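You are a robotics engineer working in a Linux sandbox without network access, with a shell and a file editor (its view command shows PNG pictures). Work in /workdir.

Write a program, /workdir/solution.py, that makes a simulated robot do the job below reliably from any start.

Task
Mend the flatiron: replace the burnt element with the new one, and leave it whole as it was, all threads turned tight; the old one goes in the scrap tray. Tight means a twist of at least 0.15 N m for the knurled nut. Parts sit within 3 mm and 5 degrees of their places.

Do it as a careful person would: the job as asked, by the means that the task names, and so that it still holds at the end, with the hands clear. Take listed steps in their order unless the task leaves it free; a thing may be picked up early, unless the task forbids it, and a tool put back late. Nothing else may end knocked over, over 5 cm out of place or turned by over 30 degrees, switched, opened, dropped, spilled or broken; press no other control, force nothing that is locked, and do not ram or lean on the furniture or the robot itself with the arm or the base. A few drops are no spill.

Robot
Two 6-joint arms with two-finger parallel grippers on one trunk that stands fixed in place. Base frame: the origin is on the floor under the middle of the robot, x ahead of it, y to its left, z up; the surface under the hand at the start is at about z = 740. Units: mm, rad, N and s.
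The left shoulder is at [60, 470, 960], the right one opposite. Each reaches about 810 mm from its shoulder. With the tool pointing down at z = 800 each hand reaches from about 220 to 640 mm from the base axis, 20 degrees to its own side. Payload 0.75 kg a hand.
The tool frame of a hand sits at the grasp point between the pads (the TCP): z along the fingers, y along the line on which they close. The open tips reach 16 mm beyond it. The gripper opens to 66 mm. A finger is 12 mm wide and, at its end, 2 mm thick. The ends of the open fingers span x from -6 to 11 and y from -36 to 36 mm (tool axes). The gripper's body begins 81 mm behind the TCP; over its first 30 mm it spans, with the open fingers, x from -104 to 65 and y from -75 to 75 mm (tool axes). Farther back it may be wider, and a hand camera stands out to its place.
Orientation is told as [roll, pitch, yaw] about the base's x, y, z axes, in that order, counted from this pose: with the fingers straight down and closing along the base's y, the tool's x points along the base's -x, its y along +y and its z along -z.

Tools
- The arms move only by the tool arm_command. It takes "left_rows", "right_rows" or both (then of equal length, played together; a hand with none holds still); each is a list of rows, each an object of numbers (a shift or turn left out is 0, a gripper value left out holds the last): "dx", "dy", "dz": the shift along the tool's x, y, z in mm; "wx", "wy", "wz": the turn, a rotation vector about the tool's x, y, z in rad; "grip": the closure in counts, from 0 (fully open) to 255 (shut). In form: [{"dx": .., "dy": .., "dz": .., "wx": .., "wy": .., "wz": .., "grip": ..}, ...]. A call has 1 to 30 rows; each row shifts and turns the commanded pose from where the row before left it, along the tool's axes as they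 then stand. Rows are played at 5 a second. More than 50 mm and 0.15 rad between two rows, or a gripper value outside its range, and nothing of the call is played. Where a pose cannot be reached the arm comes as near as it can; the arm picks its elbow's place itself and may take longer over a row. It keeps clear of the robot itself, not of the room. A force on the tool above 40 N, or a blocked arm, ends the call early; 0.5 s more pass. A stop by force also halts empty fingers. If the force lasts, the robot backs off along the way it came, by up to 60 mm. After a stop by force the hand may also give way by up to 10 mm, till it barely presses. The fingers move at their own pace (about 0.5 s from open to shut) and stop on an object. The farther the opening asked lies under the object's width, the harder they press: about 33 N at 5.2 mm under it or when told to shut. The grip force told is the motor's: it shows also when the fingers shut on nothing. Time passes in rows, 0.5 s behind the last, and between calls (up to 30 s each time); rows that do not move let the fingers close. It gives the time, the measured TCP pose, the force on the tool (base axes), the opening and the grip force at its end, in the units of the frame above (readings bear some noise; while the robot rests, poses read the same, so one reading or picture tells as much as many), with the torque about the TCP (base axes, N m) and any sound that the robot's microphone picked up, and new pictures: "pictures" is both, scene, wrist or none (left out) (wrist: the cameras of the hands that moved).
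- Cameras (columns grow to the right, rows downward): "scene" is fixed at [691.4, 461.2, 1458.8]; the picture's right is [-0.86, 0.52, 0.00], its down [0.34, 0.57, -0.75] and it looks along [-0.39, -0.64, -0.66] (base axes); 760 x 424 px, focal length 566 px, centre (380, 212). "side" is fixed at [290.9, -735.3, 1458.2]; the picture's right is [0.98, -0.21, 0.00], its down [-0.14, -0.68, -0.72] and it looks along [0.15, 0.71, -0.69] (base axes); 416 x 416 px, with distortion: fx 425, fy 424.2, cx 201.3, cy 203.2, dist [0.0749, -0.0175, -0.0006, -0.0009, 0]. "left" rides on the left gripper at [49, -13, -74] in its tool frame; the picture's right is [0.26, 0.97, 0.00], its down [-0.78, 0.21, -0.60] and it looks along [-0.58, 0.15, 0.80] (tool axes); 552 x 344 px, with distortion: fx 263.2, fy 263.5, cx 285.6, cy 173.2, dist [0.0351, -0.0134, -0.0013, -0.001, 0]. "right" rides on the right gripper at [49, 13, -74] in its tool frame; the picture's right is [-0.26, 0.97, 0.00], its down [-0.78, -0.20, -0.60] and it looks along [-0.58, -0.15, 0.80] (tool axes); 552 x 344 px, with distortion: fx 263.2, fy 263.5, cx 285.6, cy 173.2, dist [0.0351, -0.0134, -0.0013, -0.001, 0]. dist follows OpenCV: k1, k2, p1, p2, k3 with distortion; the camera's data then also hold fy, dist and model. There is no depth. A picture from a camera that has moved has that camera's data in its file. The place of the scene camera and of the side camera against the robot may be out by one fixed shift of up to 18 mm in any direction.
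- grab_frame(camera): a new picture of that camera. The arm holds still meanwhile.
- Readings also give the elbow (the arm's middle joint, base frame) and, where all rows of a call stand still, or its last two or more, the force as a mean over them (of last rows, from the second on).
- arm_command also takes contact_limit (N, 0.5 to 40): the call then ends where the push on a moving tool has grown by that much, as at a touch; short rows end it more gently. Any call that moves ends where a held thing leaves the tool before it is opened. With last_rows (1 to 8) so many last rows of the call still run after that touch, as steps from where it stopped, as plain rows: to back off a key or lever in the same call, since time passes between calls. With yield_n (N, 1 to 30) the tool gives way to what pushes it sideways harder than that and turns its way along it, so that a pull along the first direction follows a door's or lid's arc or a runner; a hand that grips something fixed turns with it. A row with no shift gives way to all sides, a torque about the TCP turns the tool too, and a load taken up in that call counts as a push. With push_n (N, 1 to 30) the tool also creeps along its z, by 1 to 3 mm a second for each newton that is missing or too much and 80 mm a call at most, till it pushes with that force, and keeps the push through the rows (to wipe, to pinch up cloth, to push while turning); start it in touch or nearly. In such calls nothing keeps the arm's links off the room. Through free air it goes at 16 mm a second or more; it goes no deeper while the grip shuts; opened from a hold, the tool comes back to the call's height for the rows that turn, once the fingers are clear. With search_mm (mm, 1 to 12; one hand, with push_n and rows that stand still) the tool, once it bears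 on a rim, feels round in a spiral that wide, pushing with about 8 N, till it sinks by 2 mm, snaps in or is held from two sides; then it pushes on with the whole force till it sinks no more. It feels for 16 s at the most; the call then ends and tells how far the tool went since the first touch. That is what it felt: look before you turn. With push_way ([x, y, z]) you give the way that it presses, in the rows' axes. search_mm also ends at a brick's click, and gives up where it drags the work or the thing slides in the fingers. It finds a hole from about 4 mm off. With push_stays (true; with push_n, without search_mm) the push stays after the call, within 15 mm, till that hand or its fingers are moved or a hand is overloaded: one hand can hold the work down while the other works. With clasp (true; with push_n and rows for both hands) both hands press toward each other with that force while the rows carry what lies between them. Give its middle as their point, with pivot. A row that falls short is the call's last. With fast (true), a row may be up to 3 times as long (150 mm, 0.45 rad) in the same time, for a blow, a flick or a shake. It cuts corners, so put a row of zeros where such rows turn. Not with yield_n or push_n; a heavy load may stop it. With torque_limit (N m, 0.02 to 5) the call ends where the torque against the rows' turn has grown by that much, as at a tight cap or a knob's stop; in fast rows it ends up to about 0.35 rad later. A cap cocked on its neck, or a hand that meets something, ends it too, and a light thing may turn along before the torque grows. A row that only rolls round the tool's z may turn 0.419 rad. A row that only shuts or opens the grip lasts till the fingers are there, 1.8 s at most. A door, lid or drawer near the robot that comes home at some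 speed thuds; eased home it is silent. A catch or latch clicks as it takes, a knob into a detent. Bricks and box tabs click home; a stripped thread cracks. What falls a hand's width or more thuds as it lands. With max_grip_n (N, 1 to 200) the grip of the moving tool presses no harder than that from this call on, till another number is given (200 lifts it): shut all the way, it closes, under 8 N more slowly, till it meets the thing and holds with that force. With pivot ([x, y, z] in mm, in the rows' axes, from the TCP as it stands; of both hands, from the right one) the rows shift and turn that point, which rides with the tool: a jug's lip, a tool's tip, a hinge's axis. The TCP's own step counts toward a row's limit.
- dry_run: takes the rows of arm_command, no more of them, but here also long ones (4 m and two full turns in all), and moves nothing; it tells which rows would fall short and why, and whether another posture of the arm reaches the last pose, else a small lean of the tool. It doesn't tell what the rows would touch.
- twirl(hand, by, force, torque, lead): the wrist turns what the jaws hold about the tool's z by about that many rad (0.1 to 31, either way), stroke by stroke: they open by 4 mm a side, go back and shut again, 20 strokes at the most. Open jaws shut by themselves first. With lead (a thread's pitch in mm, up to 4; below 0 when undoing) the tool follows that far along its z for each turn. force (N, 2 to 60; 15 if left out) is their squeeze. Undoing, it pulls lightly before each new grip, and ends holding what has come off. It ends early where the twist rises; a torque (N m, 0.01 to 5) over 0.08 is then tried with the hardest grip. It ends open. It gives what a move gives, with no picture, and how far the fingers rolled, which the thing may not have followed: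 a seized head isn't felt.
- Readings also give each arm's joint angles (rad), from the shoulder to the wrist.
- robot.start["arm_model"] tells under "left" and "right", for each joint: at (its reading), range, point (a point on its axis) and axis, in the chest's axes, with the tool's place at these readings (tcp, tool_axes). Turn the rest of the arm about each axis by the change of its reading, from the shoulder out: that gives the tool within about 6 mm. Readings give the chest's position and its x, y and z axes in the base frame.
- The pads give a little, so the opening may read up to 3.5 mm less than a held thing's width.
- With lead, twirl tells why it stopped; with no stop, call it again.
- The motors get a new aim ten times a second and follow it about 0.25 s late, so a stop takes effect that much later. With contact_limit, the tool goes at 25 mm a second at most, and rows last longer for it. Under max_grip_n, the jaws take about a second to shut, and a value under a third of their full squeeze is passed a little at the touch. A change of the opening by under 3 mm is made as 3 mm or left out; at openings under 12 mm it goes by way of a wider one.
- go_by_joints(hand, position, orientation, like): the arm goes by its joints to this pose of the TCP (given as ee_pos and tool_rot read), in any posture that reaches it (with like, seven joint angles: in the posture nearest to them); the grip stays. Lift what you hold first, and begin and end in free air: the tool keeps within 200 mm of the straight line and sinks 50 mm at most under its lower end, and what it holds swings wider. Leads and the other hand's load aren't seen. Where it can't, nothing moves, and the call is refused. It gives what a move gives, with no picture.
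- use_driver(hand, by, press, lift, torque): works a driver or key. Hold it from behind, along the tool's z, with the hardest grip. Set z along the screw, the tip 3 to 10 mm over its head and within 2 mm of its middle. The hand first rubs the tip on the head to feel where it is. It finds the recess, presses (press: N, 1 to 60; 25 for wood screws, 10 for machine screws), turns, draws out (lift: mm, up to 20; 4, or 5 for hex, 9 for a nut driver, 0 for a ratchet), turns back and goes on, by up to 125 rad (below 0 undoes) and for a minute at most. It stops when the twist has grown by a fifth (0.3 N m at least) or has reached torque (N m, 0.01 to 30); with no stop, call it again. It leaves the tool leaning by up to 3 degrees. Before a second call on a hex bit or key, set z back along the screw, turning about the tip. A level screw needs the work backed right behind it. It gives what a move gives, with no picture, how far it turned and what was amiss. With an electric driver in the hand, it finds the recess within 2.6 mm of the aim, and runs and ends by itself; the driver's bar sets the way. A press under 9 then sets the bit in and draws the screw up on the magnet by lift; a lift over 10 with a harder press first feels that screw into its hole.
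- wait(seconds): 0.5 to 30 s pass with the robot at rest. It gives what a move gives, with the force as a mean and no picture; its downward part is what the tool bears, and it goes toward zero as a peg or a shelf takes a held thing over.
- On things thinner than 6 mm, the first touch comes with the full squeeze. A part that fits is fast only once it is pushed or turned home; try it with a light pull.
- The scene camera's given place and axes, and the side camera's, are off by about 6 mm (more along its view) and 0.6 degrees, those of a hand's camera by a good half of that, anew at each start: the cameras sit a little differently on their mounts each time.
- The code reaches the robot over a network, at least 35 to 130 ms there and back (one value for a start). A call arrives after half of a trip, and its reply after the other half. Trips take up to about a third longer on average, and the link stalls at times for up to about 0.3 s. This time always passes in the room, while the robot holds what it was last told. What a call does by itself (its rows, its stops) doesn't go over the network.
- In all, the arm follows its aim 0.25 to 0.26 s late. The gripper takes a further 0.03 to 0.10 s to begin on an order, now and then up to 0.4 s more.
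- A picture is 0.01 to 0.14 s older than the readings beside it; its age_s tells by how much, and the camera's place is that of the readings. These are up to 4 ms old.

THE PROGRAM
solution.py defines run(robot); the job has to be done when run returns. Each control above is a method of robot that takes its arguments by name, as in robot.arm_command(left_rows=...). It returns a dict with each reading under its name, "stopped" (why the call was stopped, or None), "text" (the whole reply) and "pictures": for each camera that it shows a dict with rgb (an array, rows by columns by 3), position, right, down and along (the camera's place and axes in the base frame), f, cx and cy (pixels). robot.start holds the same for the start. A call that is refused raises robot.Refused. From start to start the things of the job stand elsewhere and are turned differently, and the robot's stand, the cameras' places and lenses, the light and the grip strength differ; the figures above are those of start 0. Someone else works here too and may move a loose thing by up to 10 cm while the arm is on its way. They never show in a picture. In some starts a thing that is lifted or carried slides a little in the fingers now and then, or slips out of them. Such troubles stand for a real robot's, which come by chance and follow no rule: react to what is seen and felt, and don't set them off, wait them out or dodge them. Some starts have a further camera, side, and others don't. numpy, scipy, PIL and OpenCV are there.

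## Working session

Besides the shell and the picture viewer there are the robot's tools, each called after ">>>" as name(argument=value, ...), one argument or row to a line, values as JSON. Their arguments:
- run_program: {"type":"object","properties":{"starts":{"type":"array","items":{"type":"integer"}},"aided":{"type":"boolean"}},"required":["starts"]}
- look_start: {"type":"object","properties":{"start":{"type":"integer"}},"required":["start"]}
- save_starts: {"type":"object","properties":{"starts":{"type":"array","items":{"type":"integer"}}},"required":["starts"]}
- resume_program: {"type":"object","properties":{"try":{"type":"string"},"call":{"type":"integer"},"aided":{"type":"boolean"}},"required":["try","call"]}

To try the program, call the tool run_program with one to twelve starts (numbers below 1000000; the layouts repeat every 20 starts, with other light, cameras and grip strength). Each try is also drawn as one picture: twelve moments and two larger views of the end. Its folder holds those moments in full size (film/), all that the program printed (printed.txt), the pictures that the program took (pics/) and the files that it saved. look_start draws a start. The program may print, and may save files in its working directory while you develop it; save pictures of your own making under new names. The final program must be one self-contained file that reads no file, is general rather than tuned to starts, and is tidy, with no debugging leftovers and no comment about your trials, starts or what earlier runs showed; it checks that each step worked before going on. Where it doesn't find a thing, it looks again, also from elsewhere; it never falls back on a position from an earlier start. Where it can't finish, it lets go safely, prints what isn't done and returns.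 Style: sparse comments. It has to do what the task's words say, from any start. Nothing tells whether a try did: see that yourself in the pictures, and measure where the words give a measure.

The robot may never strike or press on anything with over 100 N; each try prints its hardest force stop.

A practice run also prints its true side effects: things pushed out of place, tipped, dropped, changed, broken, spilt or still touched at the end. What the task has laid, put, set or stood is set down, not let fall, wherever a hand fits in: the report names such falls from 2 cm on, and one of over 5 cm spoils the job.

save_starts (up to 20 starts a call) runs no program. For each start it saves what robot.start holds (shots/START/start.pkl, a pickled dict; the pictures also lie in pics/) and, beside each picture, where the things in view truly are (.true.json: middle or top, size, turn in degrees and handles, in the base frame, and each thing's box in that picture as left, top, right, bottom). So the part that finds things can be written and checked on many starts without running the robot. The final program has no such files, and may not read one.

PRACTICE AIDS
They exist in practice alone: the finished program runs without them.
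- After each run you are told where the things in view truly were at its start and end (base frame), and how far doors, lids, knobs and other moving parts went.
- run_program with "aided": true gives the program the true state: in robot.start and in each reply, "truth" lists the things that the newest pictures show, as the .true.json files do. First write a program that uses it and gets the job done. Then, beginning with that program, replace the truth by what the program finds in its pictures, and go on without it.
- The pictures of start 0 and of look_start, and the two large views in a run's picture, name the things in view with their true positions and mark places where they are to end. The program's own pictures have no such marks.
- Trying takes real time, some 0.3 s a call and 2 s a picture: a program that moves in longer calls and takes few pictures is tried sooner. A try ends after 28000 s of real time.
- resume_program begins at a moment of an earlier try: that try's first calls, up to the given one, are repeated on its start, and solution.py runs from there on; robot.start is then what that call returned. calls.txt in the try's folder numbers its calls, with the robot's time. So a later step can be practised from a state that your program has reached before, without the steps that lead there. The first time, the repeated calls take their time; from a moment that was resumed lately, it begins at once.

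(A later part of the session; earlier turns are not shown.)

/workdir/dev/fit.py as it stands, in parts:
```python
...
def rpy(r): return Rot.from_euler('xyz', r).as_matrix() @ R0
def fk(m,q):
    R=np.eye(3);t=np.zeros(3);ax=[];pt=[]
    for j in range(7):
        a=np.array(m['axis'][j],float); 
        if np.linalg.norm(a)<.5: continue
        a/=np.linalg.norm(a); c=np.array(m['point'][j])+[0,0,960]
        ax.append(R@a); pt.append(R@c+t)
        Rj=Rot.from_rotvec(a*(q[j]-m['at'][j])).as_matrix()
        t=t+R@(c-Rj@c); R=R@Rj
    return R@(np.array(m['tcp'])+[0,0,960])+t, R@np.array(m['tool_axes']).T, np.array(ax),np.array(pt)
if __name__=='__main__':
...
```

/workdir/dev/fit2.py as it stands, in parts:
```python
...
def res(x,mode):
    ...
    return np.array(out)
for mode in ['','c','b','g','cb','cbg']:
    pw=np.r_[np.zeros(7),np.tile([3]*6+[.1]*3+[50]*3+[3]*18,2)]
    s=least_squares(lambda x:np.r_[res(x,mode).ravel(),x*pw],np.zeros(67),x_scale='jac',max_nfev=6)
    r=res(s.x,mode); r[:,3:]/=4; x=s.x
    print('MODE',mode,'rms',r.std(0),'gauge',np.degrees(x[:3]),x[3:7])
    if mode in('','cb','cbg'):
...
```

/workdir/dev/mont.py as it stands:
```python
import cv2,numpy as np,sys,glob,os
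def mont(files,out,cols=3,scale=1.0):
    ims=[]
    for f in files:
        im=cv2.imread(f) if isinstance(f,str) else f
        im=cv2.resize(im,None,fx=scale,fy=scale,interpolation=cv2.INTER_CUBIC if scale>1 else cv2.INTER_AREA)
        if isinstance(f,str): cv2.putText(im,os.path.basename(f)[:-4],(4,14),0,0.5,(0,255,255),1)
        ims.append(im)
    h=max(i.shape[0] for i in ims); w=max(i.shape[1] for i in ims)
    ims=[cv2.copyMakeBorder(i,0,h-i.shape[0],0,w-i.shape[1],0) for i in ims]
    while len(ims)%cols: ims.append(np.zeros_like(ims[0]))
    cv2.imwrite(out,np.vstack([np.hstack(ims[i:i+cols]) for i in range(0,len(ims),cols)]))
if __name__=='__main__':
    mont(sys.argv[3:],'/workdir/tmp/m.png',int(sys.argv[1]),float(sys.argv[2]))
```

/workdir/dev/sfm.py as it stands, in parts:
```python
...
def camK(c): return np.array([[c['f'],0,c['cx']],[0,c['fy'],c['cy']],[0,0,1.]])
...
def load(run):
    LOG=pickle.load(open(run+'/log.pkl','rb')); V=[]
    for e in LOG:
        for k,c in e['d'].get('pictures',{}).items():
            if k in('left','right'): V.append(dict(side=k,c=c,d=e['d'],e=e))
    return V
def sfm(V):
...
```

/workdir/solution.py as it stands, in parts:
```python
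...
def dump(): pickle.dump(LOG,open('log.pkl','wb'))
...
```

```bash
cd /workdir; python3 - <<'EOF'
s=open('dev/fit2.py').read()
s=s.replace("""    s=least_squares(lambda x:np.r_[res(x,mode).ravel(),x*pw],np.zeros(67),x_scale='jac',max_nfev=6)
    r=res(s.x,mode); r[:,3:]/=4; x=s.x""","""    f=lambda x:np.r_[res(x,mode).ravel(),x*pw]
    x=np.zeros(67)
    for it in range(3):
        r=f(x)
        if it<2: J=np.array([(f(x+np.eye(67)[k]*1e-5)-r)/1e-5 for k in range(67)]).T
        x=x-np.linalg.lstsq(J,r,rcond=None)[0]
    r=res(x,mode); r[:,3:]/=4""")
open('dev/fit2.py','w').write(s)
EOF
(python3 dev/fit2.py runs/003_start1 1 > tmp/f1 &  python3 dev/fit2.py runs/003_start22 2 > tmp/f2; wait); cat tmp/f1 tmp/f2
```

```text
MODE  rms [0.29 0.29 0.36 0.07 0.07 0.04] gauge [0.18 0.7  1.1 ] [-2.57 -4.9  -7.5   0.02]
  off [ 1.2   0.    0.63 -2.78 -0.05  2.6 ] cam [-3.04 -0.1  -0.42] [0.07 0.05 0.02] 
    comp [ 0. -0. -0.  0. -0. -0.] back [ 0.  0. -0.  0.  0. -0.] gain [ 0. -0.  0.  0.  0. -0.]
  off [-0.72  0.37 -0.25  1.19  2.79 -5.4 ] cam [ 1.03 -2.83  3.98] [0.18 0.08 0.05] 
    comp [ 0. -0.  0.  0. -0. -0.] back [ 0.  0. -0.  0.  0.  0.] gain [ 0.  0. -0.  0.  0.  0.]
MODE c rms [0.29 0.29 0.35 0.07 0.07 0.04] gauge [0.16 0.69 1.1 ] [-2.43 -5.01 -7.63  0.02]
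MODE b rms [0.3  0.28 0.36 0.07 0.07 0.04] gauge [0.18 0.7  1.11] [-2.56 -4.8  -7.57  0.02]
MODE g rms [0.29 0.28 0.35 0.07 0.07 0.04] gauge [0.15 0.69 1.1 ] [-2.48 -5.03 -7.59  0.02]
MODE cb rms [0.29 0.29 0.34 0.07 0.07 0.04] gauge [0.16 0.69 1.1 ] [-2.45 -4.98 -7.67  0.02]
  off [ 1.2   0.13  0.16 -2.77 -0.1   2.59] cam [-3.09 -0.09 -0.29] [0.08 0.06 0.03] 
    comp [ 0.   -0.02  0.13  0.09 -0.06  0.02] back [-0.   -0.01 -0.01  0.01 -0.01 -0.01] gain [ 0.  0.  0. -0. -0.  0.]
  off [-0.72  0.33 -0.2   1.18  2.78 -5.39] cam [ 0.98 -2.82  4.03] [0.17 0.09 0.05] 
    comp [ 0.    0.01 -0.01 -0.11  0.05 -0.2 ] back [ 0.   -0.01  0.   -0.01  0.01  0.  ] gain [-0.  0. -0.  0.  0.  0.]
MODE cbg rms [0.29 0.27 0.34 0.07 0.07 0.04] gauge [0.15 0.68 1.11] [-2.23 -4.89 -7.69  0.02]
  off [ 1.16 -0.12  0.28 -2.77 -0.08  2.58] cam [-3.02 -0.1  -0.26] [0.07 0.06 0.03] 
    comp [-0.    0.01  0.1  -0.16  0.08 -0.02] back [ 0.   -0.01 -0.01  0.01 -0.01  0.  ] gain [ 0.04 -0.05  0.09 -0.15  0.09 -0.03]
  off [-0.75 -0.83  0.24  1.17  2.89 -5.43] cam [ 1.05 -2.83  4.14] [0.17 0.08 0.05] 
    comp [ 0.    0.16 -0.16 -0.43  0.51 -0.28] back [ 0.   -0.01 -0.01 -0.    0.01 -0.01] gain [ 0.11 -0.67  0.23 -0.2   0.28  0.03]
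[ 0.    7.46  3.79  0.01 -0.07  0.  ] [0.   1.02 0.16 0.11 0.11 0.  ]
MODE  rms [0.36 0.32 0.3  0.08 0.08 0.04] gauge [ 0.04  1.17 -1.72] [-5.34  2.23  0.82  0.02]
  off [-0.1  -0.45  0.11 -1.2   2.59  0.  ] cam [-5.27  2.66  2.45] [-0.03 -0.16 -0.13] 
    comp [-0. -0.  0.  0. -0. -0.] back [-0.  0. -0.  0. -0.  0.] gain [-0.  0. -0. -0.  0. -0.]
  off [-0.76 -0.49  0.21  3.44  0.13  3.58] cam [ 5.18  0.89 -6.27] [0.11 0.24 0.16] 
    comp [-0. -0.  0. -0. -0. -0.] back [ 0.  0.  0.  0. -0.  0.] gain [ 0.  0. -0.  0.  0.  0.]
MODE c rms [0.34 0.31 0.27 0.07 0.08 0.04] gauge [ 0.03  1.15 -1.71] [-5.52  2.44  1.13  0.02]
MODE b rms [0.32 0.31 0.3  0.08 0.08 0.04] gauge [ 0.04  1.16 -1.72] [-5.45  2.34  0.94  0.02]
MODE g rms [0.27 0.28 0.27 0.07 0.08 0.04] gauge [ 0.05  1.19 -1.68] [-6.14  2.98  1.02  0.01]
MODE cb rms [0.32 0.3  0.27 0.07 0.08 0.04] gauge [ 0.03  1.15 -1.71] [-5.64  2.54  1.12  0.02]
  off [-0.1  -0.83 -0.22 -1.19  2.62  0.01] cam [-5.42  2.63  2.97] [-0.01 -0.13 -0.12] 
    comp [ 0.    0.03  0.12  0.16  0.12 -0.09] back [ 0.01 -0.02 -0.02 -0.   -0.01  0.  ] gain [-0. -0. -0. -0.  0. -0.]
  off [-0.69 -0.59 -0.09  3.44  0.07  3.62] cam [ 5.1   0.95 -6.64] [0.1  0.23 0.17] 
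    comp [ 0.    0.01  0.09 -0.43 -0.22  0.24] back [-0.   -0.01 -0.02 -0.01 -0.   -0.  ] gain [-0.  0. -0.  0.  0.  0.]
MODE cbg rms [0.26 0.27 0.27 0.07 0.07 0.04] gauge [ 0.03  1.21 -1.69] [-6.45  2.92  1.47  0.01]
  off [-0.06  0.15 -0.1  -1.15  2.5   0.07] cam [-5.53  2.61  2.68] [-0.   -0.14 -0.12] 
    comp [-0.   -0.11  0.13  0.01 -0.5  -0.07] back [ 0.   -0.01 -0.    0.    0.    0.01] gain [-0.03  0.39 -0.48 -0.14 -0.53 -0.02]
  off [-0.58 -0.48  0.17  3.49 -0.02  3.68] cam [ 4.92  0.98 -7.07] [0.11 0.23 0.18] 
    comp [ 0.    0.    0.04 -1.78 -0.75  0.21] back [-0.   -0.01 -0.01 -0.02  0.   -0.01] gain [-0.19 -0.32 -0.38 -0.86 -0.45 -0.02]
[ 0.    7.47  3.79  0.01 -0.07 -0.  ] [0.   1.02 0.16 0.11 0.11 0.  ]
```

```bash
cd /workdir; cat > dev/fing.py <<'EOF'
from fit import *
out=[]
for run,offs in (('runs/003_start1',{'left':[-3.04,-0.1,-0.42],'right':[1.03,-2.83,3.98]}),('runs/003_start22',{'left':[-5.27,2.66,2.45],'right':[5.18,.89,-6.27]})):
    V,obs,X,e=pickle.load(open(run+'/sfm.pkl','rb'))
    for sd in('left','right'):
        W=[v for v in V if v['side']==sd]; v=W[0]; d=v['d']
        im=np.median([w['c']['rgb'] for w in W],axis=0)
        im=(255*(im/255)**0.6).astype(np.uint8)[...,::-1]
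        tp=np.array(d[sd+'_ee_pos']); tR=rpy(d[sd+'_tool_rot'])
        cs=np.array([rpy(w['d'][sd+'_tool_rot']).T@(w['p']-w['d'][sd+'_ee_pos']) for w in W]); c=cs.mean(0)
        cR=Rot.from_matrix([rpy(w['d'][sd+'_tool_rot']).T@w['R'] for w in W]).mean().as_matrix()
        np.set_printoptions(precision=4); print(sd,c,cs.std(0),cR.T.tolist())
        S=3; big=cv2.resize(im,None,fx=S,fy=S,interpolation=cv2.INTER_CUBIC)
        for off,col in((np.zeros(3),(0,0,255)),(np.array(offs[sd]),(0,255,0))):
            for P in [[x,y,16] for x in(-6,6) for y in(-33,33)]:
                q=cR.T@(np.array(P,float)-c-off)
                u=cv2.projectPoints(q[None],np.zeros(3),np.zeros(3),camK(v['c']),np.array(v['c']['dist']))[0].ravel()
                cv2.circle(big,(int(u[0]*S),int(u[1]*S)),2,col,-1)
        out.append(big[60*S:220*S,150*S:440*S])
cv2.imwrite('tmp/a.png',np.vstack([np.hstack(out[:2]),np.hstack(out[2:])]))
EOF
python3 dev/fing.py
```

```text
left [ 49.0274 -13.761  -72.8855] [0.1406 0.1358 0.1258] [[0.25537405252973494, 0.9668419439130971, -0.0008653235720388341], [-0.7764105584056955, 0.20454147885379675, -0.5961119259203413], [-0.5761690186834909, 0.152903364641351, 0.8029008799289348]]
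right [ 48.4904  12.4805 -75.2049] [0.1844 0.1812 0.1458] [[-0.25634921657308796, 0.9665836648440649, -0.0010478640091657887], [-0.7754534260421031, -0.20630618707319182, -0.5967493118679625], [-0.577024317686811, -0.15216364885194764, 0.8024270438900553]]
left [ 48.982  -13.7283 -72.9247] [0.1443 0.1564 0.178 ] [[0.2569715117262268, 0.966418599006907, 0.0008565364349764626], [-0.776057748050734, 0.20688242752216257, -0.5957634034354244], [-0.5759340360245788, 0.15242950067511177, 0.8031595317696074]]
right [ 48.114   12.3613 -74.5917] [0.1227 0.1688 0.1354] [[-0.2547045154117558, 0.9670189269551648, -6.884290144731908e-05], [-0.776702281770506, -0.20461914741245663, -0.5957051032219631], [-0.5760721962752178, -0.15167530920582212, 0.8032032278669989]]
```

View /workdir/tmp/a.png

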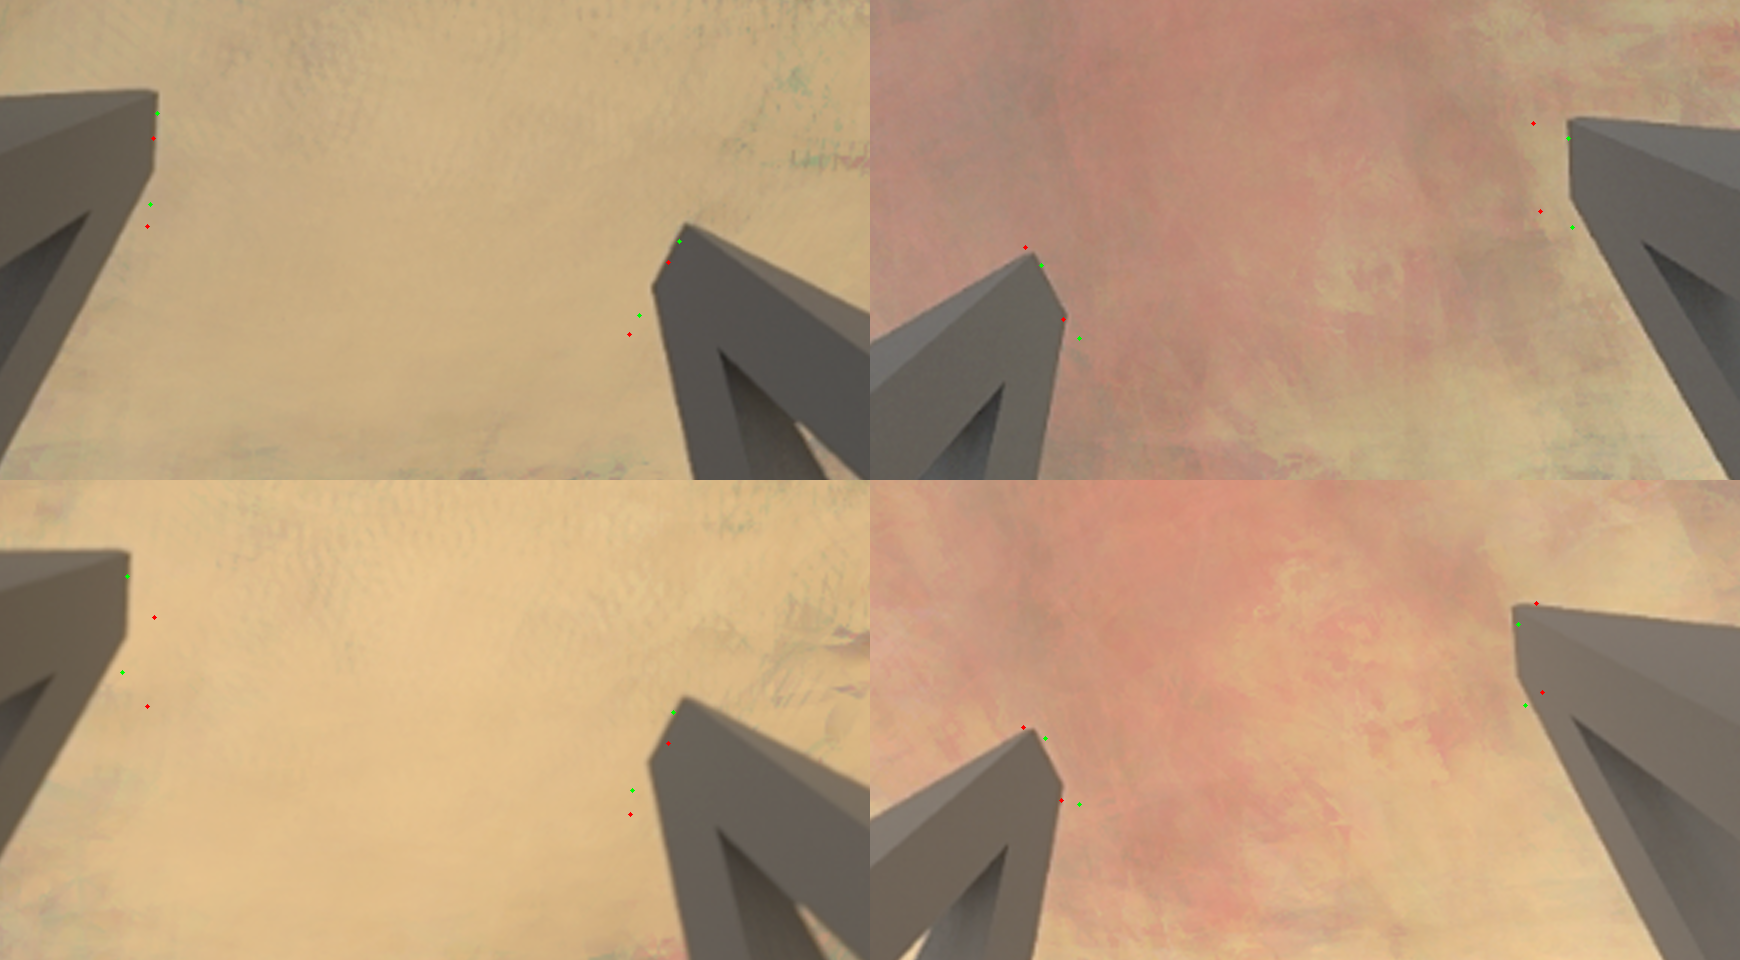

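```bash
cd /workdir; cat > dev/fric.py <<'EOF'
from fit import *
def ik(m,p,R,q):
    q=np.array(q,float)
    for i in range(12):
        p0,R_,ax,pt=fk(m,q)
        J=np.r_[np.cross(ax,p0-pt).T,ax.T*200]
        e=np.r_[p-p0,200*Rot.from_matrix(R@R_.T).as_rotvec()]
        q+=np.insert(np.linalg.solve(J,e),2,0)
    return np.delete(q,2)
for run,st in(('runs/003_start1',1),('runs/003_start22',2)):
  AM=pickle.load(open(f'shots/{st}/start.pkl','rb'))['arm_model']
  LOG=pickle.load(open(run+'/log.pkl','rb'))
  for sd in('left','right'):
    Q=[];C=[];Qr=[]
    for e in LOG:
        if e['side']!=sd: continue
        d=e['d']; q=d[sd+'_joint angles']
        Q.append(ik(AM[sd],np.array(d[sd+'_ee_pos']),rpy(d[sd+'_tool_rot']),q)); C.append(ik(AM[sd],e['cp'],e['cR'],q)); Qr.append(np.delete(q,2))
    Q=np.array(Q);C=np.array(C);Qr=np.array(Qr); dr=np.diff(C,axis=0); E=np.degrees(Q-C)[1:]
    print(sd,'ik-read',np.degrees((Q-Qr).std(0)))
    print('  up  ',np.array([np.median(E[dr[:,j]>.02,j]) for j in range(6)]),np.array([np.std(E[dr[:,j]>.02,j]) for j in range(6)]))
    print('  down',np.array([np.median(E[dr[:,j]<-.02,j]) for j in range(6)]),np.array([np.std(E[dr[:,j]<-.02,j]) for j in range(6)]))
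    print('  quant',np.array([abs(np.exp(2j*np.pi*Q[:,j]/(2*np.pi/4096)).mean()) for j in range(6)]))
V,obs,X,e=pickle.load(open('runs/003_start1/sfm.pkl','rb'))
outs=[]
for sd,off in {'left':[-3.04,-0.1,-0.42],'right':[1.03,-2.83,3.98]}.items():
    W=[v for v in V if v['side']==sd]; v=W[0]
    im=np.median([w['c']['rgb'] for w in W],axis=0); im=(255*(im/255)**0.6).astype(np.uint8)[...,::-1].copy()
    c=np.mean([rpy(w['d'][sd+'_tool_rot']).T@(w['p']-w['d'][sd+'_ee_pos']) for w in W],0)+off
    cR=Rot.from_matrix([rpy(w['d'][sd+'_tool_rot']).T@w['R'] for w in W]).mean().as_matrix()
    for y in(-33,33):
        xs,zs=np.meshgrid(np.arange(-30,40,.2),np.arange(-65,25,.2))
        q=(np.stack([xs,xs*0+y,zs],-1).reshape(-1,3)-c)@cR
        u=cv2.projectPoints(q,np.zeros(3),np.zeros(3),camK(v['c']),np.array(v['c']['dist']))[0].reshape(*xs.shape,2).astype(np.float32)-.5
        o=cv2.remap(im,u[...,0],u[...,1],cv2.INTER_LINEAR)
        for g in range(-30,40,10): cv2.line(o,((g+30)*5,0),((g+30)*5,449),(0,255,0) if g==0 else (90,140,90),1)
        for g in range(-60,25,10): cv2.line(o,(0,(g+65)*5),(349,(g+65)*5),(0,255,0) if g==0 else (90,140,90),1)
        outs.append(o)
cv2.imwrite('tmp/a.png',np.hstack(outs))
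EOF
python3 dev/fric.py
```

```text
left ik-read [0.03 0.05 0.07 0.05 0.06 0.05]
  up   [-0.18 -0.15 -0.56  0.16  0.01 -0.17] [0.13 0.21 0.33 0.21 0.31 0.18]
  down [-0.05  1.12 -0.02  0.46  0.33  0.19] [0.11 0.28 0.4  0.16 0.19 0.19]
  quant [0.13 0.15 0.29 0.04 0.17 0.16]
right ik-read [0.04 0.05 0.08 0.05 0.06 0.05]
  up   [-0.17 -0.19 -0.56  0.07 -0.1  -0.51] [0.14 0.38 0.23 0.17 0.29 0.27]
  down [-0.04  1.29  0.12  0.42  0.36 -0.21] [0.2  0.31 0.36 0.25 0.17 0.2 ]
  quant [0.27 0.19 0.03 0.16 0.14 0.1 ]
left ik-read [0.05 0.04 0.07 0.05 0.06 0.05]
  up   [-0.13 -0.29 -0.55  0.01  0.11 -0.07] [0.1  0.19 0.24 0.26 0.24 0.12]
  down [0.02 0.99 0.13 0.2  0.31 0.21] [0.15 0.24 0.38 0.23 0.24 0.19]
  quant [0.18 0.03 0.19 0.21 0.02 0.21]
right ik-read [0.04 0.04 0.06 0.04 0.06 0.06]
  up   [-0.11 -0.36 -0.38 -0.01 -0.09 -0.42] [0.13 0.37 0.19 0.21 0.25 0.16]
  down [-0.01  0.99  0.45  0.25  0.08 -0.02] [0.14 0.32 0.43 0.25 0.23 0.16]
  quant [0.12 0.04 0.18 0.33 0.12 0.04]
```

View /workdir/tmp/a.png

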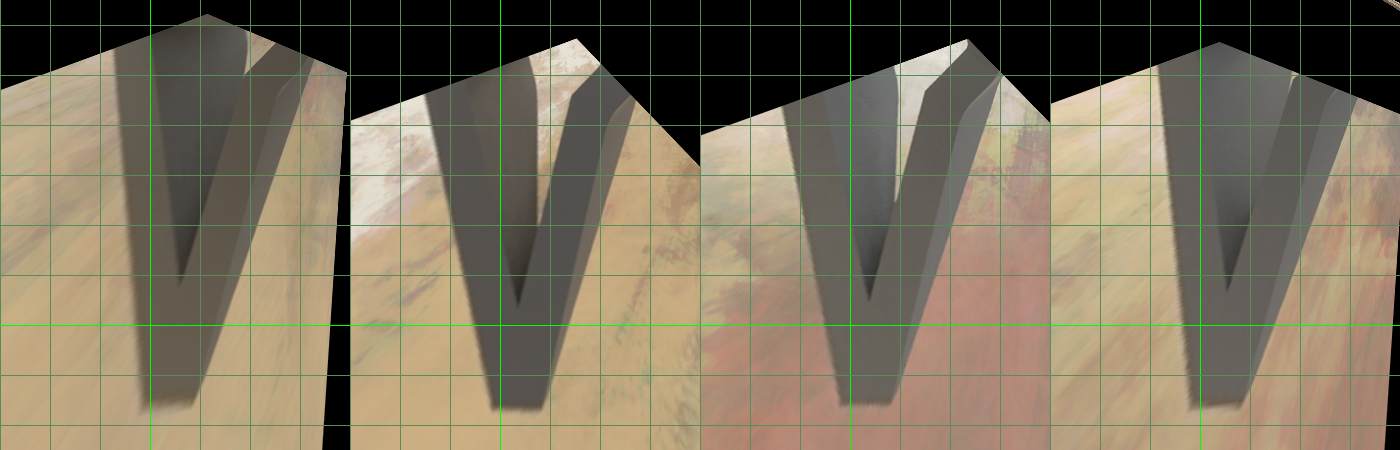

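```bash
cd /workdir; cat > dev/a_geom.py <<'EOF'
"""Replace the burnt element of a flatiron with two soft arms and their wrist cameras."""
import math

import cv2
import numpy as np
from scipy import ndimage, sparse
from scipy.spatial.transform import Rotation

DOWN = np.diag([-1.0, 1.0, -1.0])
UP = np.array([0.0, 0.0, 1.0])


class Trouble(Exception):
    """A step did not work and could not be put right."""


# ---------------------------------------------------------------- geometry

def rot(v):
    return cv2.Rodrigues(np.asarray(v, float).reshape(3, 1))[0]


def rotvec(R):
    return Rotation.from_matrix(R[:3, :3]).as_rotvec()


def frame(p=(0, 0, 0), R=None):
    T = np.eye(4)
    T[:3, 3] = p
    if R is not None:
        T[:3, :3] = R
    return T


def flat(x, y, z, yaw):
    return frame((x, y, z), rot((0, 0, yaw)))


def inv(T):
    return frame(-T[:3, :3].T @ T[:3, 3], T[:3, :3].T)


def apply(T, pts):
    return np.asarray(pts, float) @ T[:3, :3].T + T[:3, 3]


def shifted(T, d):
    return frame(T[:3, 3] + d, T[:3, :3])


def raised(T, dz):
    return shifted(T, UP * dz)


def between(A, B, s):
    return frame(A[:3, 3] + s * (B[:3, 3] - A[:3, 3]), A[:3, :3] @ rot(s * rotvec(inv(A) @ B)))


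def apart(A, B):
    """Distance and angle between two poses."""
    return np.linalg.norm(A[:3, 3] - B[:3, 3]), np.linalg.norm(rotvec(inv(A) @ B))


def yaw_of(T):
    return math.atan2(T[1, 0], T[0, 0])


def tilt_of(T):
    return math.acos(min(1.0, T[2, 2]))


def wrap(a):
    return (a + math.pi) % (2 * math.pi) - math.pi


def unit(v):
    v = np.asarray(v, float)
    return v / np.linalg.norm(v, axis=-1, keepdims=True)


def skew(v):
    S = np.zeros(v.shape[:-1] + (3, 3))
    S[..., 0, 1], S[..., 0, 2], S[..., 1, 2] = -v[..., 2], v[..., 1], -v[..., 0]
    return S - np.swapaxes(S, -1, -2)


def hand_pose(p, heading, pitch=0.0, roll=0.0):
    """Fingers down, camera looking along heading; pitch leans the fingers that way, roll sideways."""
    return frame(p, rot((0, 0, heading)) @ rot((0, -pitch, 0)) @ rot((roll, 0, 0)) @ DOWN)


class Chain:
    """Kinematics of one arm, in the terms of its motor readings."""

    def __init__(self, start, side):
        m = start["arm_model"][side]
        chest = frame(start["chest position"], np.array(start["chest axes"], float).T)
        self.live = [j for j, a in enumerate(m["axis"]) if np.linalg.norm(a) > 0.5]
        self.axes = unit(np.array(m["axis"])[self.live]) @ chest[:3, :3].T
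        self.points = apply(chest, np.array(m["point"])[self.live])
        self.at = np.array(m["at"])[self.live]
        self.range = np.array(m["range"])[self.live]
        self.tool = chest @ frame(m["tcp"], Rotation.from_matrix(np.array(m["tool_axes"]).T).as_matrix())

    def links(self, q):
        T, axes, points = np.eye(4), [], []
        for a, c, d in zip(self.axes, self.points, q - self.at):
            axes.append(T[:3, :3] @ a)
            points.append(T[:3, :3] @ c + T[:3, 3])
            R = rot(a * d)
            T = T @ frame(c - R @ c, R)
        return T @ self.tool, np.array(axes), np.array(points)

    def fk(self, q):
        return self.links(q)[0]

    def ik(self, goal, q):
        """Joint angles near q that give the pose, or None."""
        q = np.array(q, float)
        for _ in range(40):
            T, axes, points = self.links(q)
            err = np.r_[goal[:3, 3] - T[:3, 3], 200 * rotvec(goal @ inv(T))]
            if np.abs(err).max() < 2e-3:
                return q
            J = np.r_[np.cross(axes, T[:3, 3] - points).T, 200 * axes.T]
            step = np.linalg.solve(J.T @ J + np.eye(6), J.T @ err)
            q = np.clip(q + step * min(1.0, 0.5 / np.abs(step).max()), self.range[:, 0], self.range[:, 1])
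        return None
EOF
cat > dev/b_arm0.py <<'EOF'


class Arm:
    FRICTION = np.radians([0.06, 0.5, 0.22, 0.12, 0.12, 0.14])

    def __init__(self, robot, side):
        self.robot, self.side = robot, side
        self.sign = 1 if side == "left" else -1
        self.chain = Chain(robot.start, side)
        self.offset = np.zeros(6)
        self.read(robot.start)
        self.lag = np.radians([0, 0.45, -0.2, 0, 0, 0])
        self.way = np.zeros(6)
        self.aim = self.chain.fk(self.q - self.lag)
        self.goal = self.pose

    def read(self, reply):
        self.reply = reply
        get = lambda name: reply[f"{self.side}_{name}"]
        told = frame(get("ee_pos"), Rotation.from_euler("xyz", get("tool_rot")).as_matrix() @ DOWN)
        angles = np.array(get("joint angles"))[self.chain.live]
        q = self.chain.ik(told, angles)
        self.q = angles if q is None else q
        self.told = told
        self.force, self.torque = np.array(get("force")), np.array(get("torque"))
        self.width = get("gripper_width")

    @property
    def pose(self):
        return self.chain.fk(self.q + self.offset)

    def send(self, rows, **options):
        reply = self.robot.arm_command(**{self.side + "_rows": rows}, **options)
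        self.read(reply)
        if reply["stopped"]:
            self.aim = self.told
        return reply

    def rows_to(self, aim):
        step = inv(self.aim) @ aim
        self.aim = aim
        return dict(zip(("dx", "dy", "dz", "wx", "wy", "wz"), map(float, np.r_[step[:3, 3], rotvec(step)])))

    def move(self, goal, step=40.0, turn=0.12, free=True, rest=0, **options):
        begin = self.pose if free else self.goal
        dist, angle = apart(begin, goal)
        n = max(1, math.ceil(max(dist / step, angle / turn)))
        q, rows = self.chain.ik(begin, self.q + self.offset), []
        for k in range(1, n + 1):
            nxt = self.chain.ik(between(begin, goal, k / n), q)
            if nxt is None:
                raise Trouble("out of reach")
            self.way = np.where(np.abs(nxt - q) > 6e-4, np.sign(nxt - q), self.way)
            q = nxt
            order = q - self.offset - self.lag + self.way * self.FRICTION
            rows.append(self.rows_to(self.chain.fk(order)))
        rows += [{}] * rest
        self.goal = goal
        for i in range(0, len(rows), 30):
            reply = self.send(rows[i:i + 30], **options)
            if reply["stopped"]:
                self.goal = self.pose
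                return reply
        if free:
            self.lag = self.q - order + self.way * self.FRICTION
        return reply

    def settle(self, goal, tol=0.5, ang=0.004, tries=8):
        for _ in range(tries):
            self.move(goal)
            dist, angle = apart(self.pose, goal)
            if dist < tol and angle < ang:
                break

    def grip(self, width, **options):
        return self.send([{"grip": float(np.clip(255 * (1 - width / 66), 0, 255))}], **options)
EOF
cat > dev/devlog.py <<'EOF'

import pickle
np.set_printoptions(precision=2,suppress=True,linewidth=170)
LOGF=open('log.txt','w'); LOG=[]
def say(*a): print(*a,file=LOGF,flush=True)
def truth(d,name): return [(x.get('centre'),x.get('yaw'),x.get('tilt')) for x in d.get('truth',[]) if x['name']==name]
def show(A,tag=''):
    e=A.pose[:3,3]-A.goal[:3,3]
    say(tag,A.side[0],'t',A.reply['t'],'p',A.pose[:3,3],'e',e,np.degrees(rotvec(A.pose@inv(A.goal))),'F',A.force,'T',A.torque,'w',A.width,A.reply[A.side+'_grip_force'],A.reply['stopped'] or '', A.reply.get('sound',''))
def snap(A,tag=''):
    d=A.send([{}],pictures='wrist'); LOG.append(dict(side=A.side,d=d,tag=tag,pose=A.pose,q=A.q)); pickle.dump(LOG,open('log.pkl','wb')); return d
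def extra(d):
    return {k:v for k,v in d.items() if not k.startswith(('left_','right_','chest','text','pictures','truth'))}
OFF1={'left':np.radians([1.2,0,.63,-2.78,-.05,2.6]),'right':np.radians([-.72,.37,-.25,1.19,2.79,-5.4])}
def arms(robot):
    if 'arm_model' not in robot.start:
        robot.start['arm_model']=pickle.load(open('/workdir/shots/1/start.pkl','rb'))['arm_model']
    L,R=Arm(robot,'left'),Arm(robot,'right')
    for A in(L,R): A.offset=OFF1[A.side]; A.goal=A.pose
    return L,R
EOF
cat > dev/e3.py <<'EOF'
def run(robot):
    L,R=arms(robot)
    L.move(hand_pose([300,300,1000],0))
    h=math.pi/2
    T=hand_pose([360,-102,900],h); R.move(T); show(R)
    R.grip(40)
    G=lambda z: hand_pose([360,-102,z],h)@frame([-3,0,0])
    for i in range(6): R.move(G(850)); show(R)
    snap(R)
    for i in range(4): R.move(G(830)); show(R)
    snap(R)
    for i in range(4): R.move(G(814),step=8); show(R)
    snap(R)
    L.move(hand_pose([460,-30,860],-2.2,0.6)); show(L); snap(L)
    R.grip(0,max_grip_n=20); show(R,'grip'); snap(R); snap(L)
    for i in range(3):
        d=robot.twirl(hand='right',by=-6.28,force=25,lead=-1.0); R.read(d); show(R,'twirl'); say(extra(d),truth(d,'knurled nut')); 
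        if i==0: say(d['text'])
        snap(L)
EOF
cat dev/a_geom.py dev/b_arm0.py dev/devlog.py dev/e3.py > solution.py
```

```text
(no output)
```

>>> run_program(
  starts=[1],
  aided=true,
)

```text
start 1: the program crashed; ended at 20 s after 20 calls; force stops 0; side effects: none; picture: runs/004_start1/film.png
truly, at the start (base frame, mm): new element middle [360.0, 206.0, 773.0], turned -90.0 degrees; iron cover middle [360.0, -38.0, 804.0], turned -90.0 degrees; knurled nut middle [360.0, -102.0, 802.0], turned -90.0 degrees; knurled nut middle [360.0, 53.0, 802.0], turned -90.0 degrees; scrap top [420.0, -243.0, 756.0], turned -90.0 degrees; sole plate middle [360.0, -39.0, 779.0], turned -90.0 degrees; iron repair board middle [420.0, 0.0, 751.0], turned -90.0 degrees; scrap tray middle [420.0, -243.0, 763.0], turned -90.0 degrees; thread cop middle [390.0, 375.0, 775.0], turned -90.0 degrees; binding tape roll middle [308.0, 375.0, 750.0], turned -90.0 degrees; wedge pusher middle [472.0, 375.0, 791.0], turned -90.0 degrees; coil drift middle [532.0, 375.0, 803.0], turned -90.0 degrees
truly, at the end (base frame, mm): new element middle [360.0, 206.0, 773.0], turned -90.0 degrees; iron cover middle [360.0, -38.0, 804.0], turned -90.0 degrees; knurled nut middle [360.0, -102.0, 802.0], turned -90.0 degrees; knurled nut middle [360.0, 53.0, 802.0], turned -90.0 degrees; scrap top [420.0, -243.0, 756.0], turned -90.0 degrees; sole plate middle [360.0, -39.0, 779.0], turned -90.0 degrees; iron repair board middle [420.0, 0.0, 751.0], turned -90.0 degrees; scrap tray middle [420.0, -243.0, 763.0], turned -90.0 degrees; thread cop middle [390.0, 375.0, 775.0], turned -90.0 degrees; binding tape roll middle [308.0, 375.0, 750.0], turned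 -90.0 degrees; wedge pusher middle [472.0, 375.0, 791.0], turned -90.0 degrees; coil drift middle [532.0, 375.0, 803.0], turned -90.0 degrees; tool stand middle [502.0, 375.0, 754.0], turned -90.0 degrees; flatiron leaflet middle [713.0, 24.0, 873.0], turned -84.0 degrees; duster middle [403.0, 563.0, 771.0], its own corners [[386.0, 565.0, 751.0], [421.0, 477.0, 764.0], [403.0, 604.0, 767.0], [433.0, 662.0, 768.0]], 18% lying open; caddy middle [430.0, 550.0, 790.0], turned -90.0 degrees
Traceback (most recent call last):
  File "solution.py", line 238, in run
    L.move(hand_pose([460,-30,860],-2.2,0.6)); show(L); snap(L)
    ~~~~~~^^^^^^^^^^^^^^^^^^^^^^^^^^^^^^^^^^^
  File "solution.py", line 180, in move
    raise Trouble("out of reach")
<run_path>.Trouble: out of reach
```

```bash
cd /workdir; cat runs/004_start1/log.txt; sed -i 's/hand_pose(\[460,-30,860\],-2.2,0.6)/hand_pose([450,10,880],-2.2,0.45)/' dev/e3.py; cat > dev/t.py <<'EOF'
import sys,pickle
exec(open('/workdir/dev/a_geom.py').read())
np.set_printoptions(precision=2,suppress=True,linewidth=170)
S=pickle.load(open('/workdir/shots/1/start.pkl','rb'))
CH={s:Chain(S,s) for s in('left','right')}
def reach(s,T): 
    return CH[s].ik(T,[.8,.4,1.4,0,1.4,0])
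EOF
python3 -c "
exec(open('dev/t.py').read())
for T in (hand_pose([450,10,880],-2.2,0.45),hand_pose([440,10,880],-2.0,0.45),hand_pose([280,0,870],-1.0,0.4),hand_pose([460,-30,860],-2.2,0.6)): print(reach('left',T))
"; cd runs/004_start1/pics; python3 ../../../dev/mont.py 3 1 $(ls *right.png | tail -3)
```

```text
 r t 4.8 p [ 357.64 -102.95  899.08] e [-2.36 -0.95 -0.92] [-0.45  0.3   0.06] F [-2.5 -4.3 -0.1] T [-0.15  0.06  0.  ] w 66.0 0.0  
 r t 6.8 p [362.17 -98.07 850.87] e [2.17 0.93 0.87] [ 0.18 -0.09  0.08] F [ 0.7 -0.3  1.8] T [-0.1   0.12  0.  ] w 40.1 0.1  
 r t 7.6 p [361.77 -98.76 848.98] e [ 1.77  0.24 -1.02] [ 0.18 -0.03  0.08] F [ 3.1  3.4 -0.6] T [-0.06  0.07  0.05] w 40.1 0.0  
 r t 8.4 p [ 357.86 -101.18  846.62] e [-2.14 -2.18 -3.38] [-0.63  0.3  -0.54] F [ 0.9  1.9 -2.3] T [ 0.13 -0.1  -0.02] w 40.1 0.0  
 r t 9.2 p [358.59 -99.07 847.32] e [-1.41 -0.07 -2.68] [0.02 0.1  0.42] F [ 0.9  1.  -1.4] T [-0.11  0.07 -0.02] w 40.1 0.0  
 r t 10.0 p [360.51 -97.89 850.66] e [0.51 1.11 0.66] [ 0.16 -0.21  0.08] F [ 0.2 -0.2 -2.4] T [ 0.15 -0.01 -0.03] w 40.1 0.1  
 r t 10.8 p [359.55 -98.92 851.58] e [-0.45  0.08  1.58] [-0.08  0.39 -0.29] F [ 0.6  1.5 -2.8] T [ 0.06 -0.12 -0.01] w 40.1 0.1  
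 r t 12.4 p [361.75 -98.   836.07] e [1.75 1.   6.07] [ 0.4  -0.54 -0.04] F [-0.2  0.   1.6] T [-0.08  0.06  0.  ] w 40.1 0.1  
 r t 13.2 p [359.82 -98.58 828.07] e [-0.18  0.42 -1.93] [0.18 0.07 0.31] F [-0.8 -2.6 -0.4] T [ 0.07 -0.07  0.05] w 40.1 0.0  
 r t 14.0 p [ 360.4  -100.41  828.71] e [ 0.4  -1.41 -1.29] [-0.37 -0.02 -0.14] F [ 0.  -0.9 -3.6] T [ 0.15 -0.09 -0.01] w 40.1 0.0  
 r t 14.8 p [359.52 -99.1  829.21] e [-0.48 -0.1  -0.79] [-0.25  0.08 -0.19] F [-0.4 -0.1 -2.6] T [-0.07 -0.01 -0.01] w 40.1 0.0  
 r t 16.6 p [359.79 -96.46 817.47] e [-0.21  2.54  3.47] [ 0.68 -0.16  0.56] F [-0.2  0.7  1.7] T [-0.13  0.04  0.03] w 40.1 0.2  
 r t 17.4 p [360.27 -99.13 813.52] e [ 0.27 -0.13 -0.48] [-0.07 -0.25 -0.3 ] F [-0.3 -0.6  0.6] T [ 0.1  -0.07 -0.03] w 40.1 0.0  
 r t 18.2 p [359.64 -99.91 812.4 ] e [-0.36 -0.91 -1.6 ] [-0.38  0.07 -0.23] F [-2.8 -3.8  0.7] T [ 0.08 -0.11  0.02] w 40.1 0.1  
 r t 19.0 p [359.91 -99.45 813.01] e [-0.09 -0.45 -0.99] [-0.04  0.35  0.12] F [ 0.1  0.  -1.3] T [-0.11  0.07 -0.04] w 40.1 0.1  
[ 0.72  1.04  0.54  0.45  1.53 -1.49]
[ 0.74  0.87  0.86  0.44  1.29 -1.36]
[ 1.16  0.44  1.65 -0.1   0.65  0.22]
None
```

View /workdir/tmp/m.png

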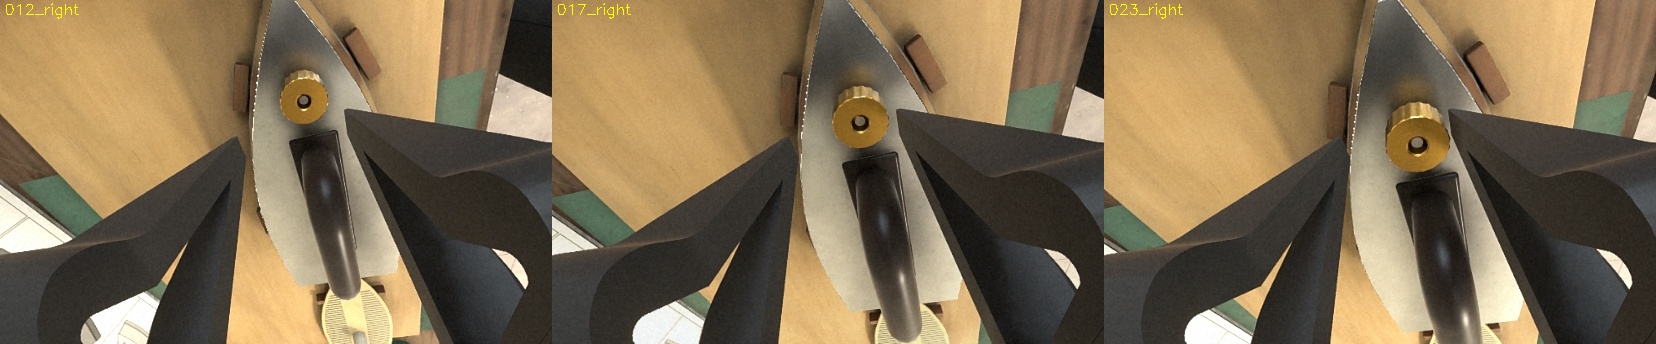

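```bash
cd /workdir; cat > dev/ortho.py <<'EOF'
exec(open('/workdir/dev/t.py').read())
sys.path.insert(0,'/workdir/dev')
from sfm import camK,camR
V,obs,X,e=pickle.load(open('runs/003_start1/sfm.pkl','rb'))
G=rot(np.radians([0.18,0.7,1.1])); c=np.array([400,0,800]); s=float(sys.argv[1])
Y=c+s*(X-c)@G.T+[-2.57,-4.9,-7.5]
k=(Y[:,0]>290)&(Y[:,0]<560)&(np.abs(Y[:,1])<300)
print(np.histogram(Y[k,2],np.arange(730,820,2)))
out=[]
for z in(752,810):
    xs,ys=np.meshgrid(np.arange(250,590,.5),np.arange(-330,330,.5),indexing='ij'); P=np.stack([xs,ys,xs*0+z],-1).reshape(-1,3)
    st=[]
    for v in V[::2]:
        R=G@v['Rt']; p=c+s*G@(v['pt']-c)+[-2.57,-4.9,-7.5]
        q=(P-p)@R; n=q[:,:2]/q[:,2:]; r2=(n**2).sum(1,keepdims=True); u=(n*(1+.0351*r2-.0134*r2**2)*263.3+[285.6-.5,173.2-.5]).reshape(*xs.shape,2).astype(np.float32)
        o=cv2.remap(v['c']['rgb'],u[...,0],u[...,1],cv2.INTER_LINEAR).astype(np.float16)
        bad=(r2.reshape(xs.shape)>1.7)|(q[:,2].reshape(xs.shape)<0)|(o.max(-1)<62); o[bad]=np.nan; st.append(o)
    o=np.nan_to_num(np.nanmedian(np.array(st),0)).astype(np.uint8)[...,::-1].copy()
    for x,y in([(275,-310),(565,-310),(275,310),(565,310)] if z==752 else [(360,-102),(360,53)]):
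        cv2.drawMarker(o,(int((y+330)*2),int((x-250)*2)),(0,255,0),0,14)
    out.append(o if z==752 else o[120:320])
cv2.imwrite('tmp/a.png',np.vstack(out))
EOF
grep -n "gauge" dev/fit2.py; sed -i "s/print('MODE',mode,'rms',r.std(0),'gauge',np.degrees(x\[:3\]),x\[3:7\])/print('MODE',mode,'rms',r.std(0),'gauge',np.degrees(x[:3]),x[3:6],x[6]*100)/; s/for mode in \['','c','b','g','cb','cbg'\]/for mode in ['']/" dev/fit2.py; python3 dev/fit2.py runs/003_start1 1 | head -1
```

```text
40:    print('MODE',mode,'rms',r.std(0),'gauge',np.degrees(x[:3]),x[3:7])
MODE  rms [0.29 0.29 0.36 0.07 0.07 0.04] gauge [0.18 0.7  1.1 ] [-2.57 -4.9  -7.5 ] 1.7158751066689044
```

```bash
cd /workdir; python3 dev/ortho.py 1.01716 2>&1 | grep -v -i warn
```

```text
  o=np.nan_to_num(np.nanmedian(np.array(st),0)).astype(np.uint8)[...,::-1].copy()
(array([ 0,  1,  3,  0,  3,  1,  5,  4,  9, 15, 16, 32, 91, 11, 13, 68, 39, 10,  5,  2,  3,  2,  1,  2,  2, 12,  0,  1,  2,  1,  3,  3,  2,  2,  0,  0,  0,  0,  5,  1,
        0,  0,  0,  1]), array([730, 732, 734, 736, 738, 740, 742, 744, 746, 748, 750, 752, 754, 756, 758, 760, 762, 764, 766, 768, 770, 772, 774, 776, 778, 780, 782, 784, 786, 788, 790, 792,
       794, 796, 798, 800, 802, 804, 806, 808, 810, 812, 814, 816, 818]))
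```

View /workdir/tmp/a.png

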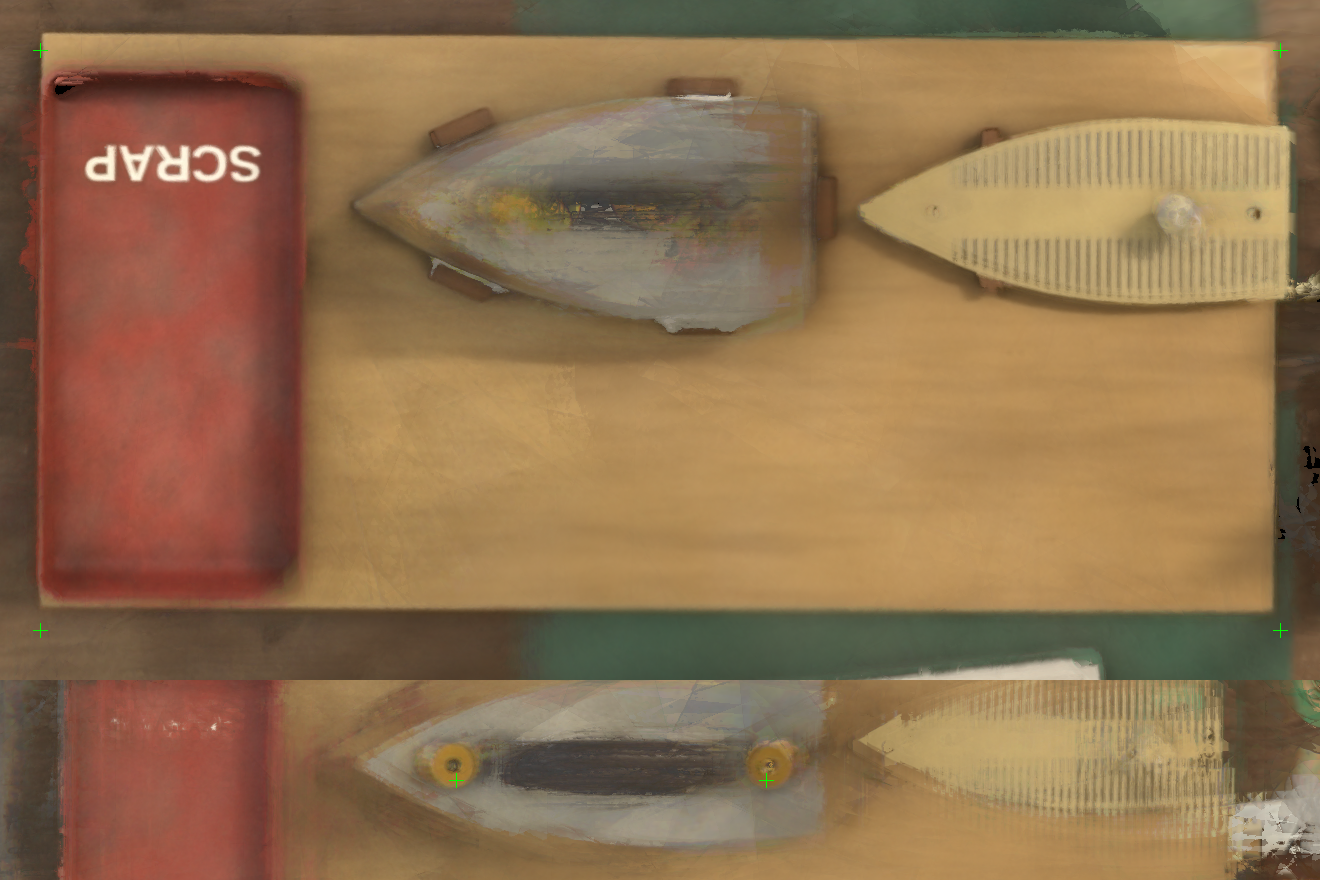

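```bash
cd /workdir; cat > dev/e3.py <<'EOF'
def run(robot):
    L,R=arms(robot)
    for A in (L,R): A.FRICTION=A.FRICTION*0.5
    L.move(hand_pose([300,300,1000],0))
    h=math.pi/2
    T=hand_pose([352,-102,900],h); R.move(T); show(R)
    R.grip(40)
    G=lambda z: hand_pose([352.5,-102.5,z],h)@frame([-3,0,0])
    for i in range(4): R.move(G(835)); show(R)
    for i in range(4): R.move(G(815),step=8); show(R)
    snap(R)
    L.move(hand_pose([450,60,930],-2.1,0.45))
    L.move(hand_pose([450,10,880],-2.2,0.45)); show(L); snap(L)
    R.grip(0,max_grip_n=20); show(R,'grip'); snap(R); snap(L)
    for i in range(3):
        d=robot.twirl(hand='right',by=-6.28,force=25,lead=-1.0); R.read(d); show(R,'twirl'); say(extra(d),truth(d,'knurled nut')); 
        if i==0: say(d['text'])
        snap(L)
EOF
cat dev/a_geom.py dev/b_arm0.py dev/devlog.py dev/e3.py > solution.py
```

```text
(no output)
```

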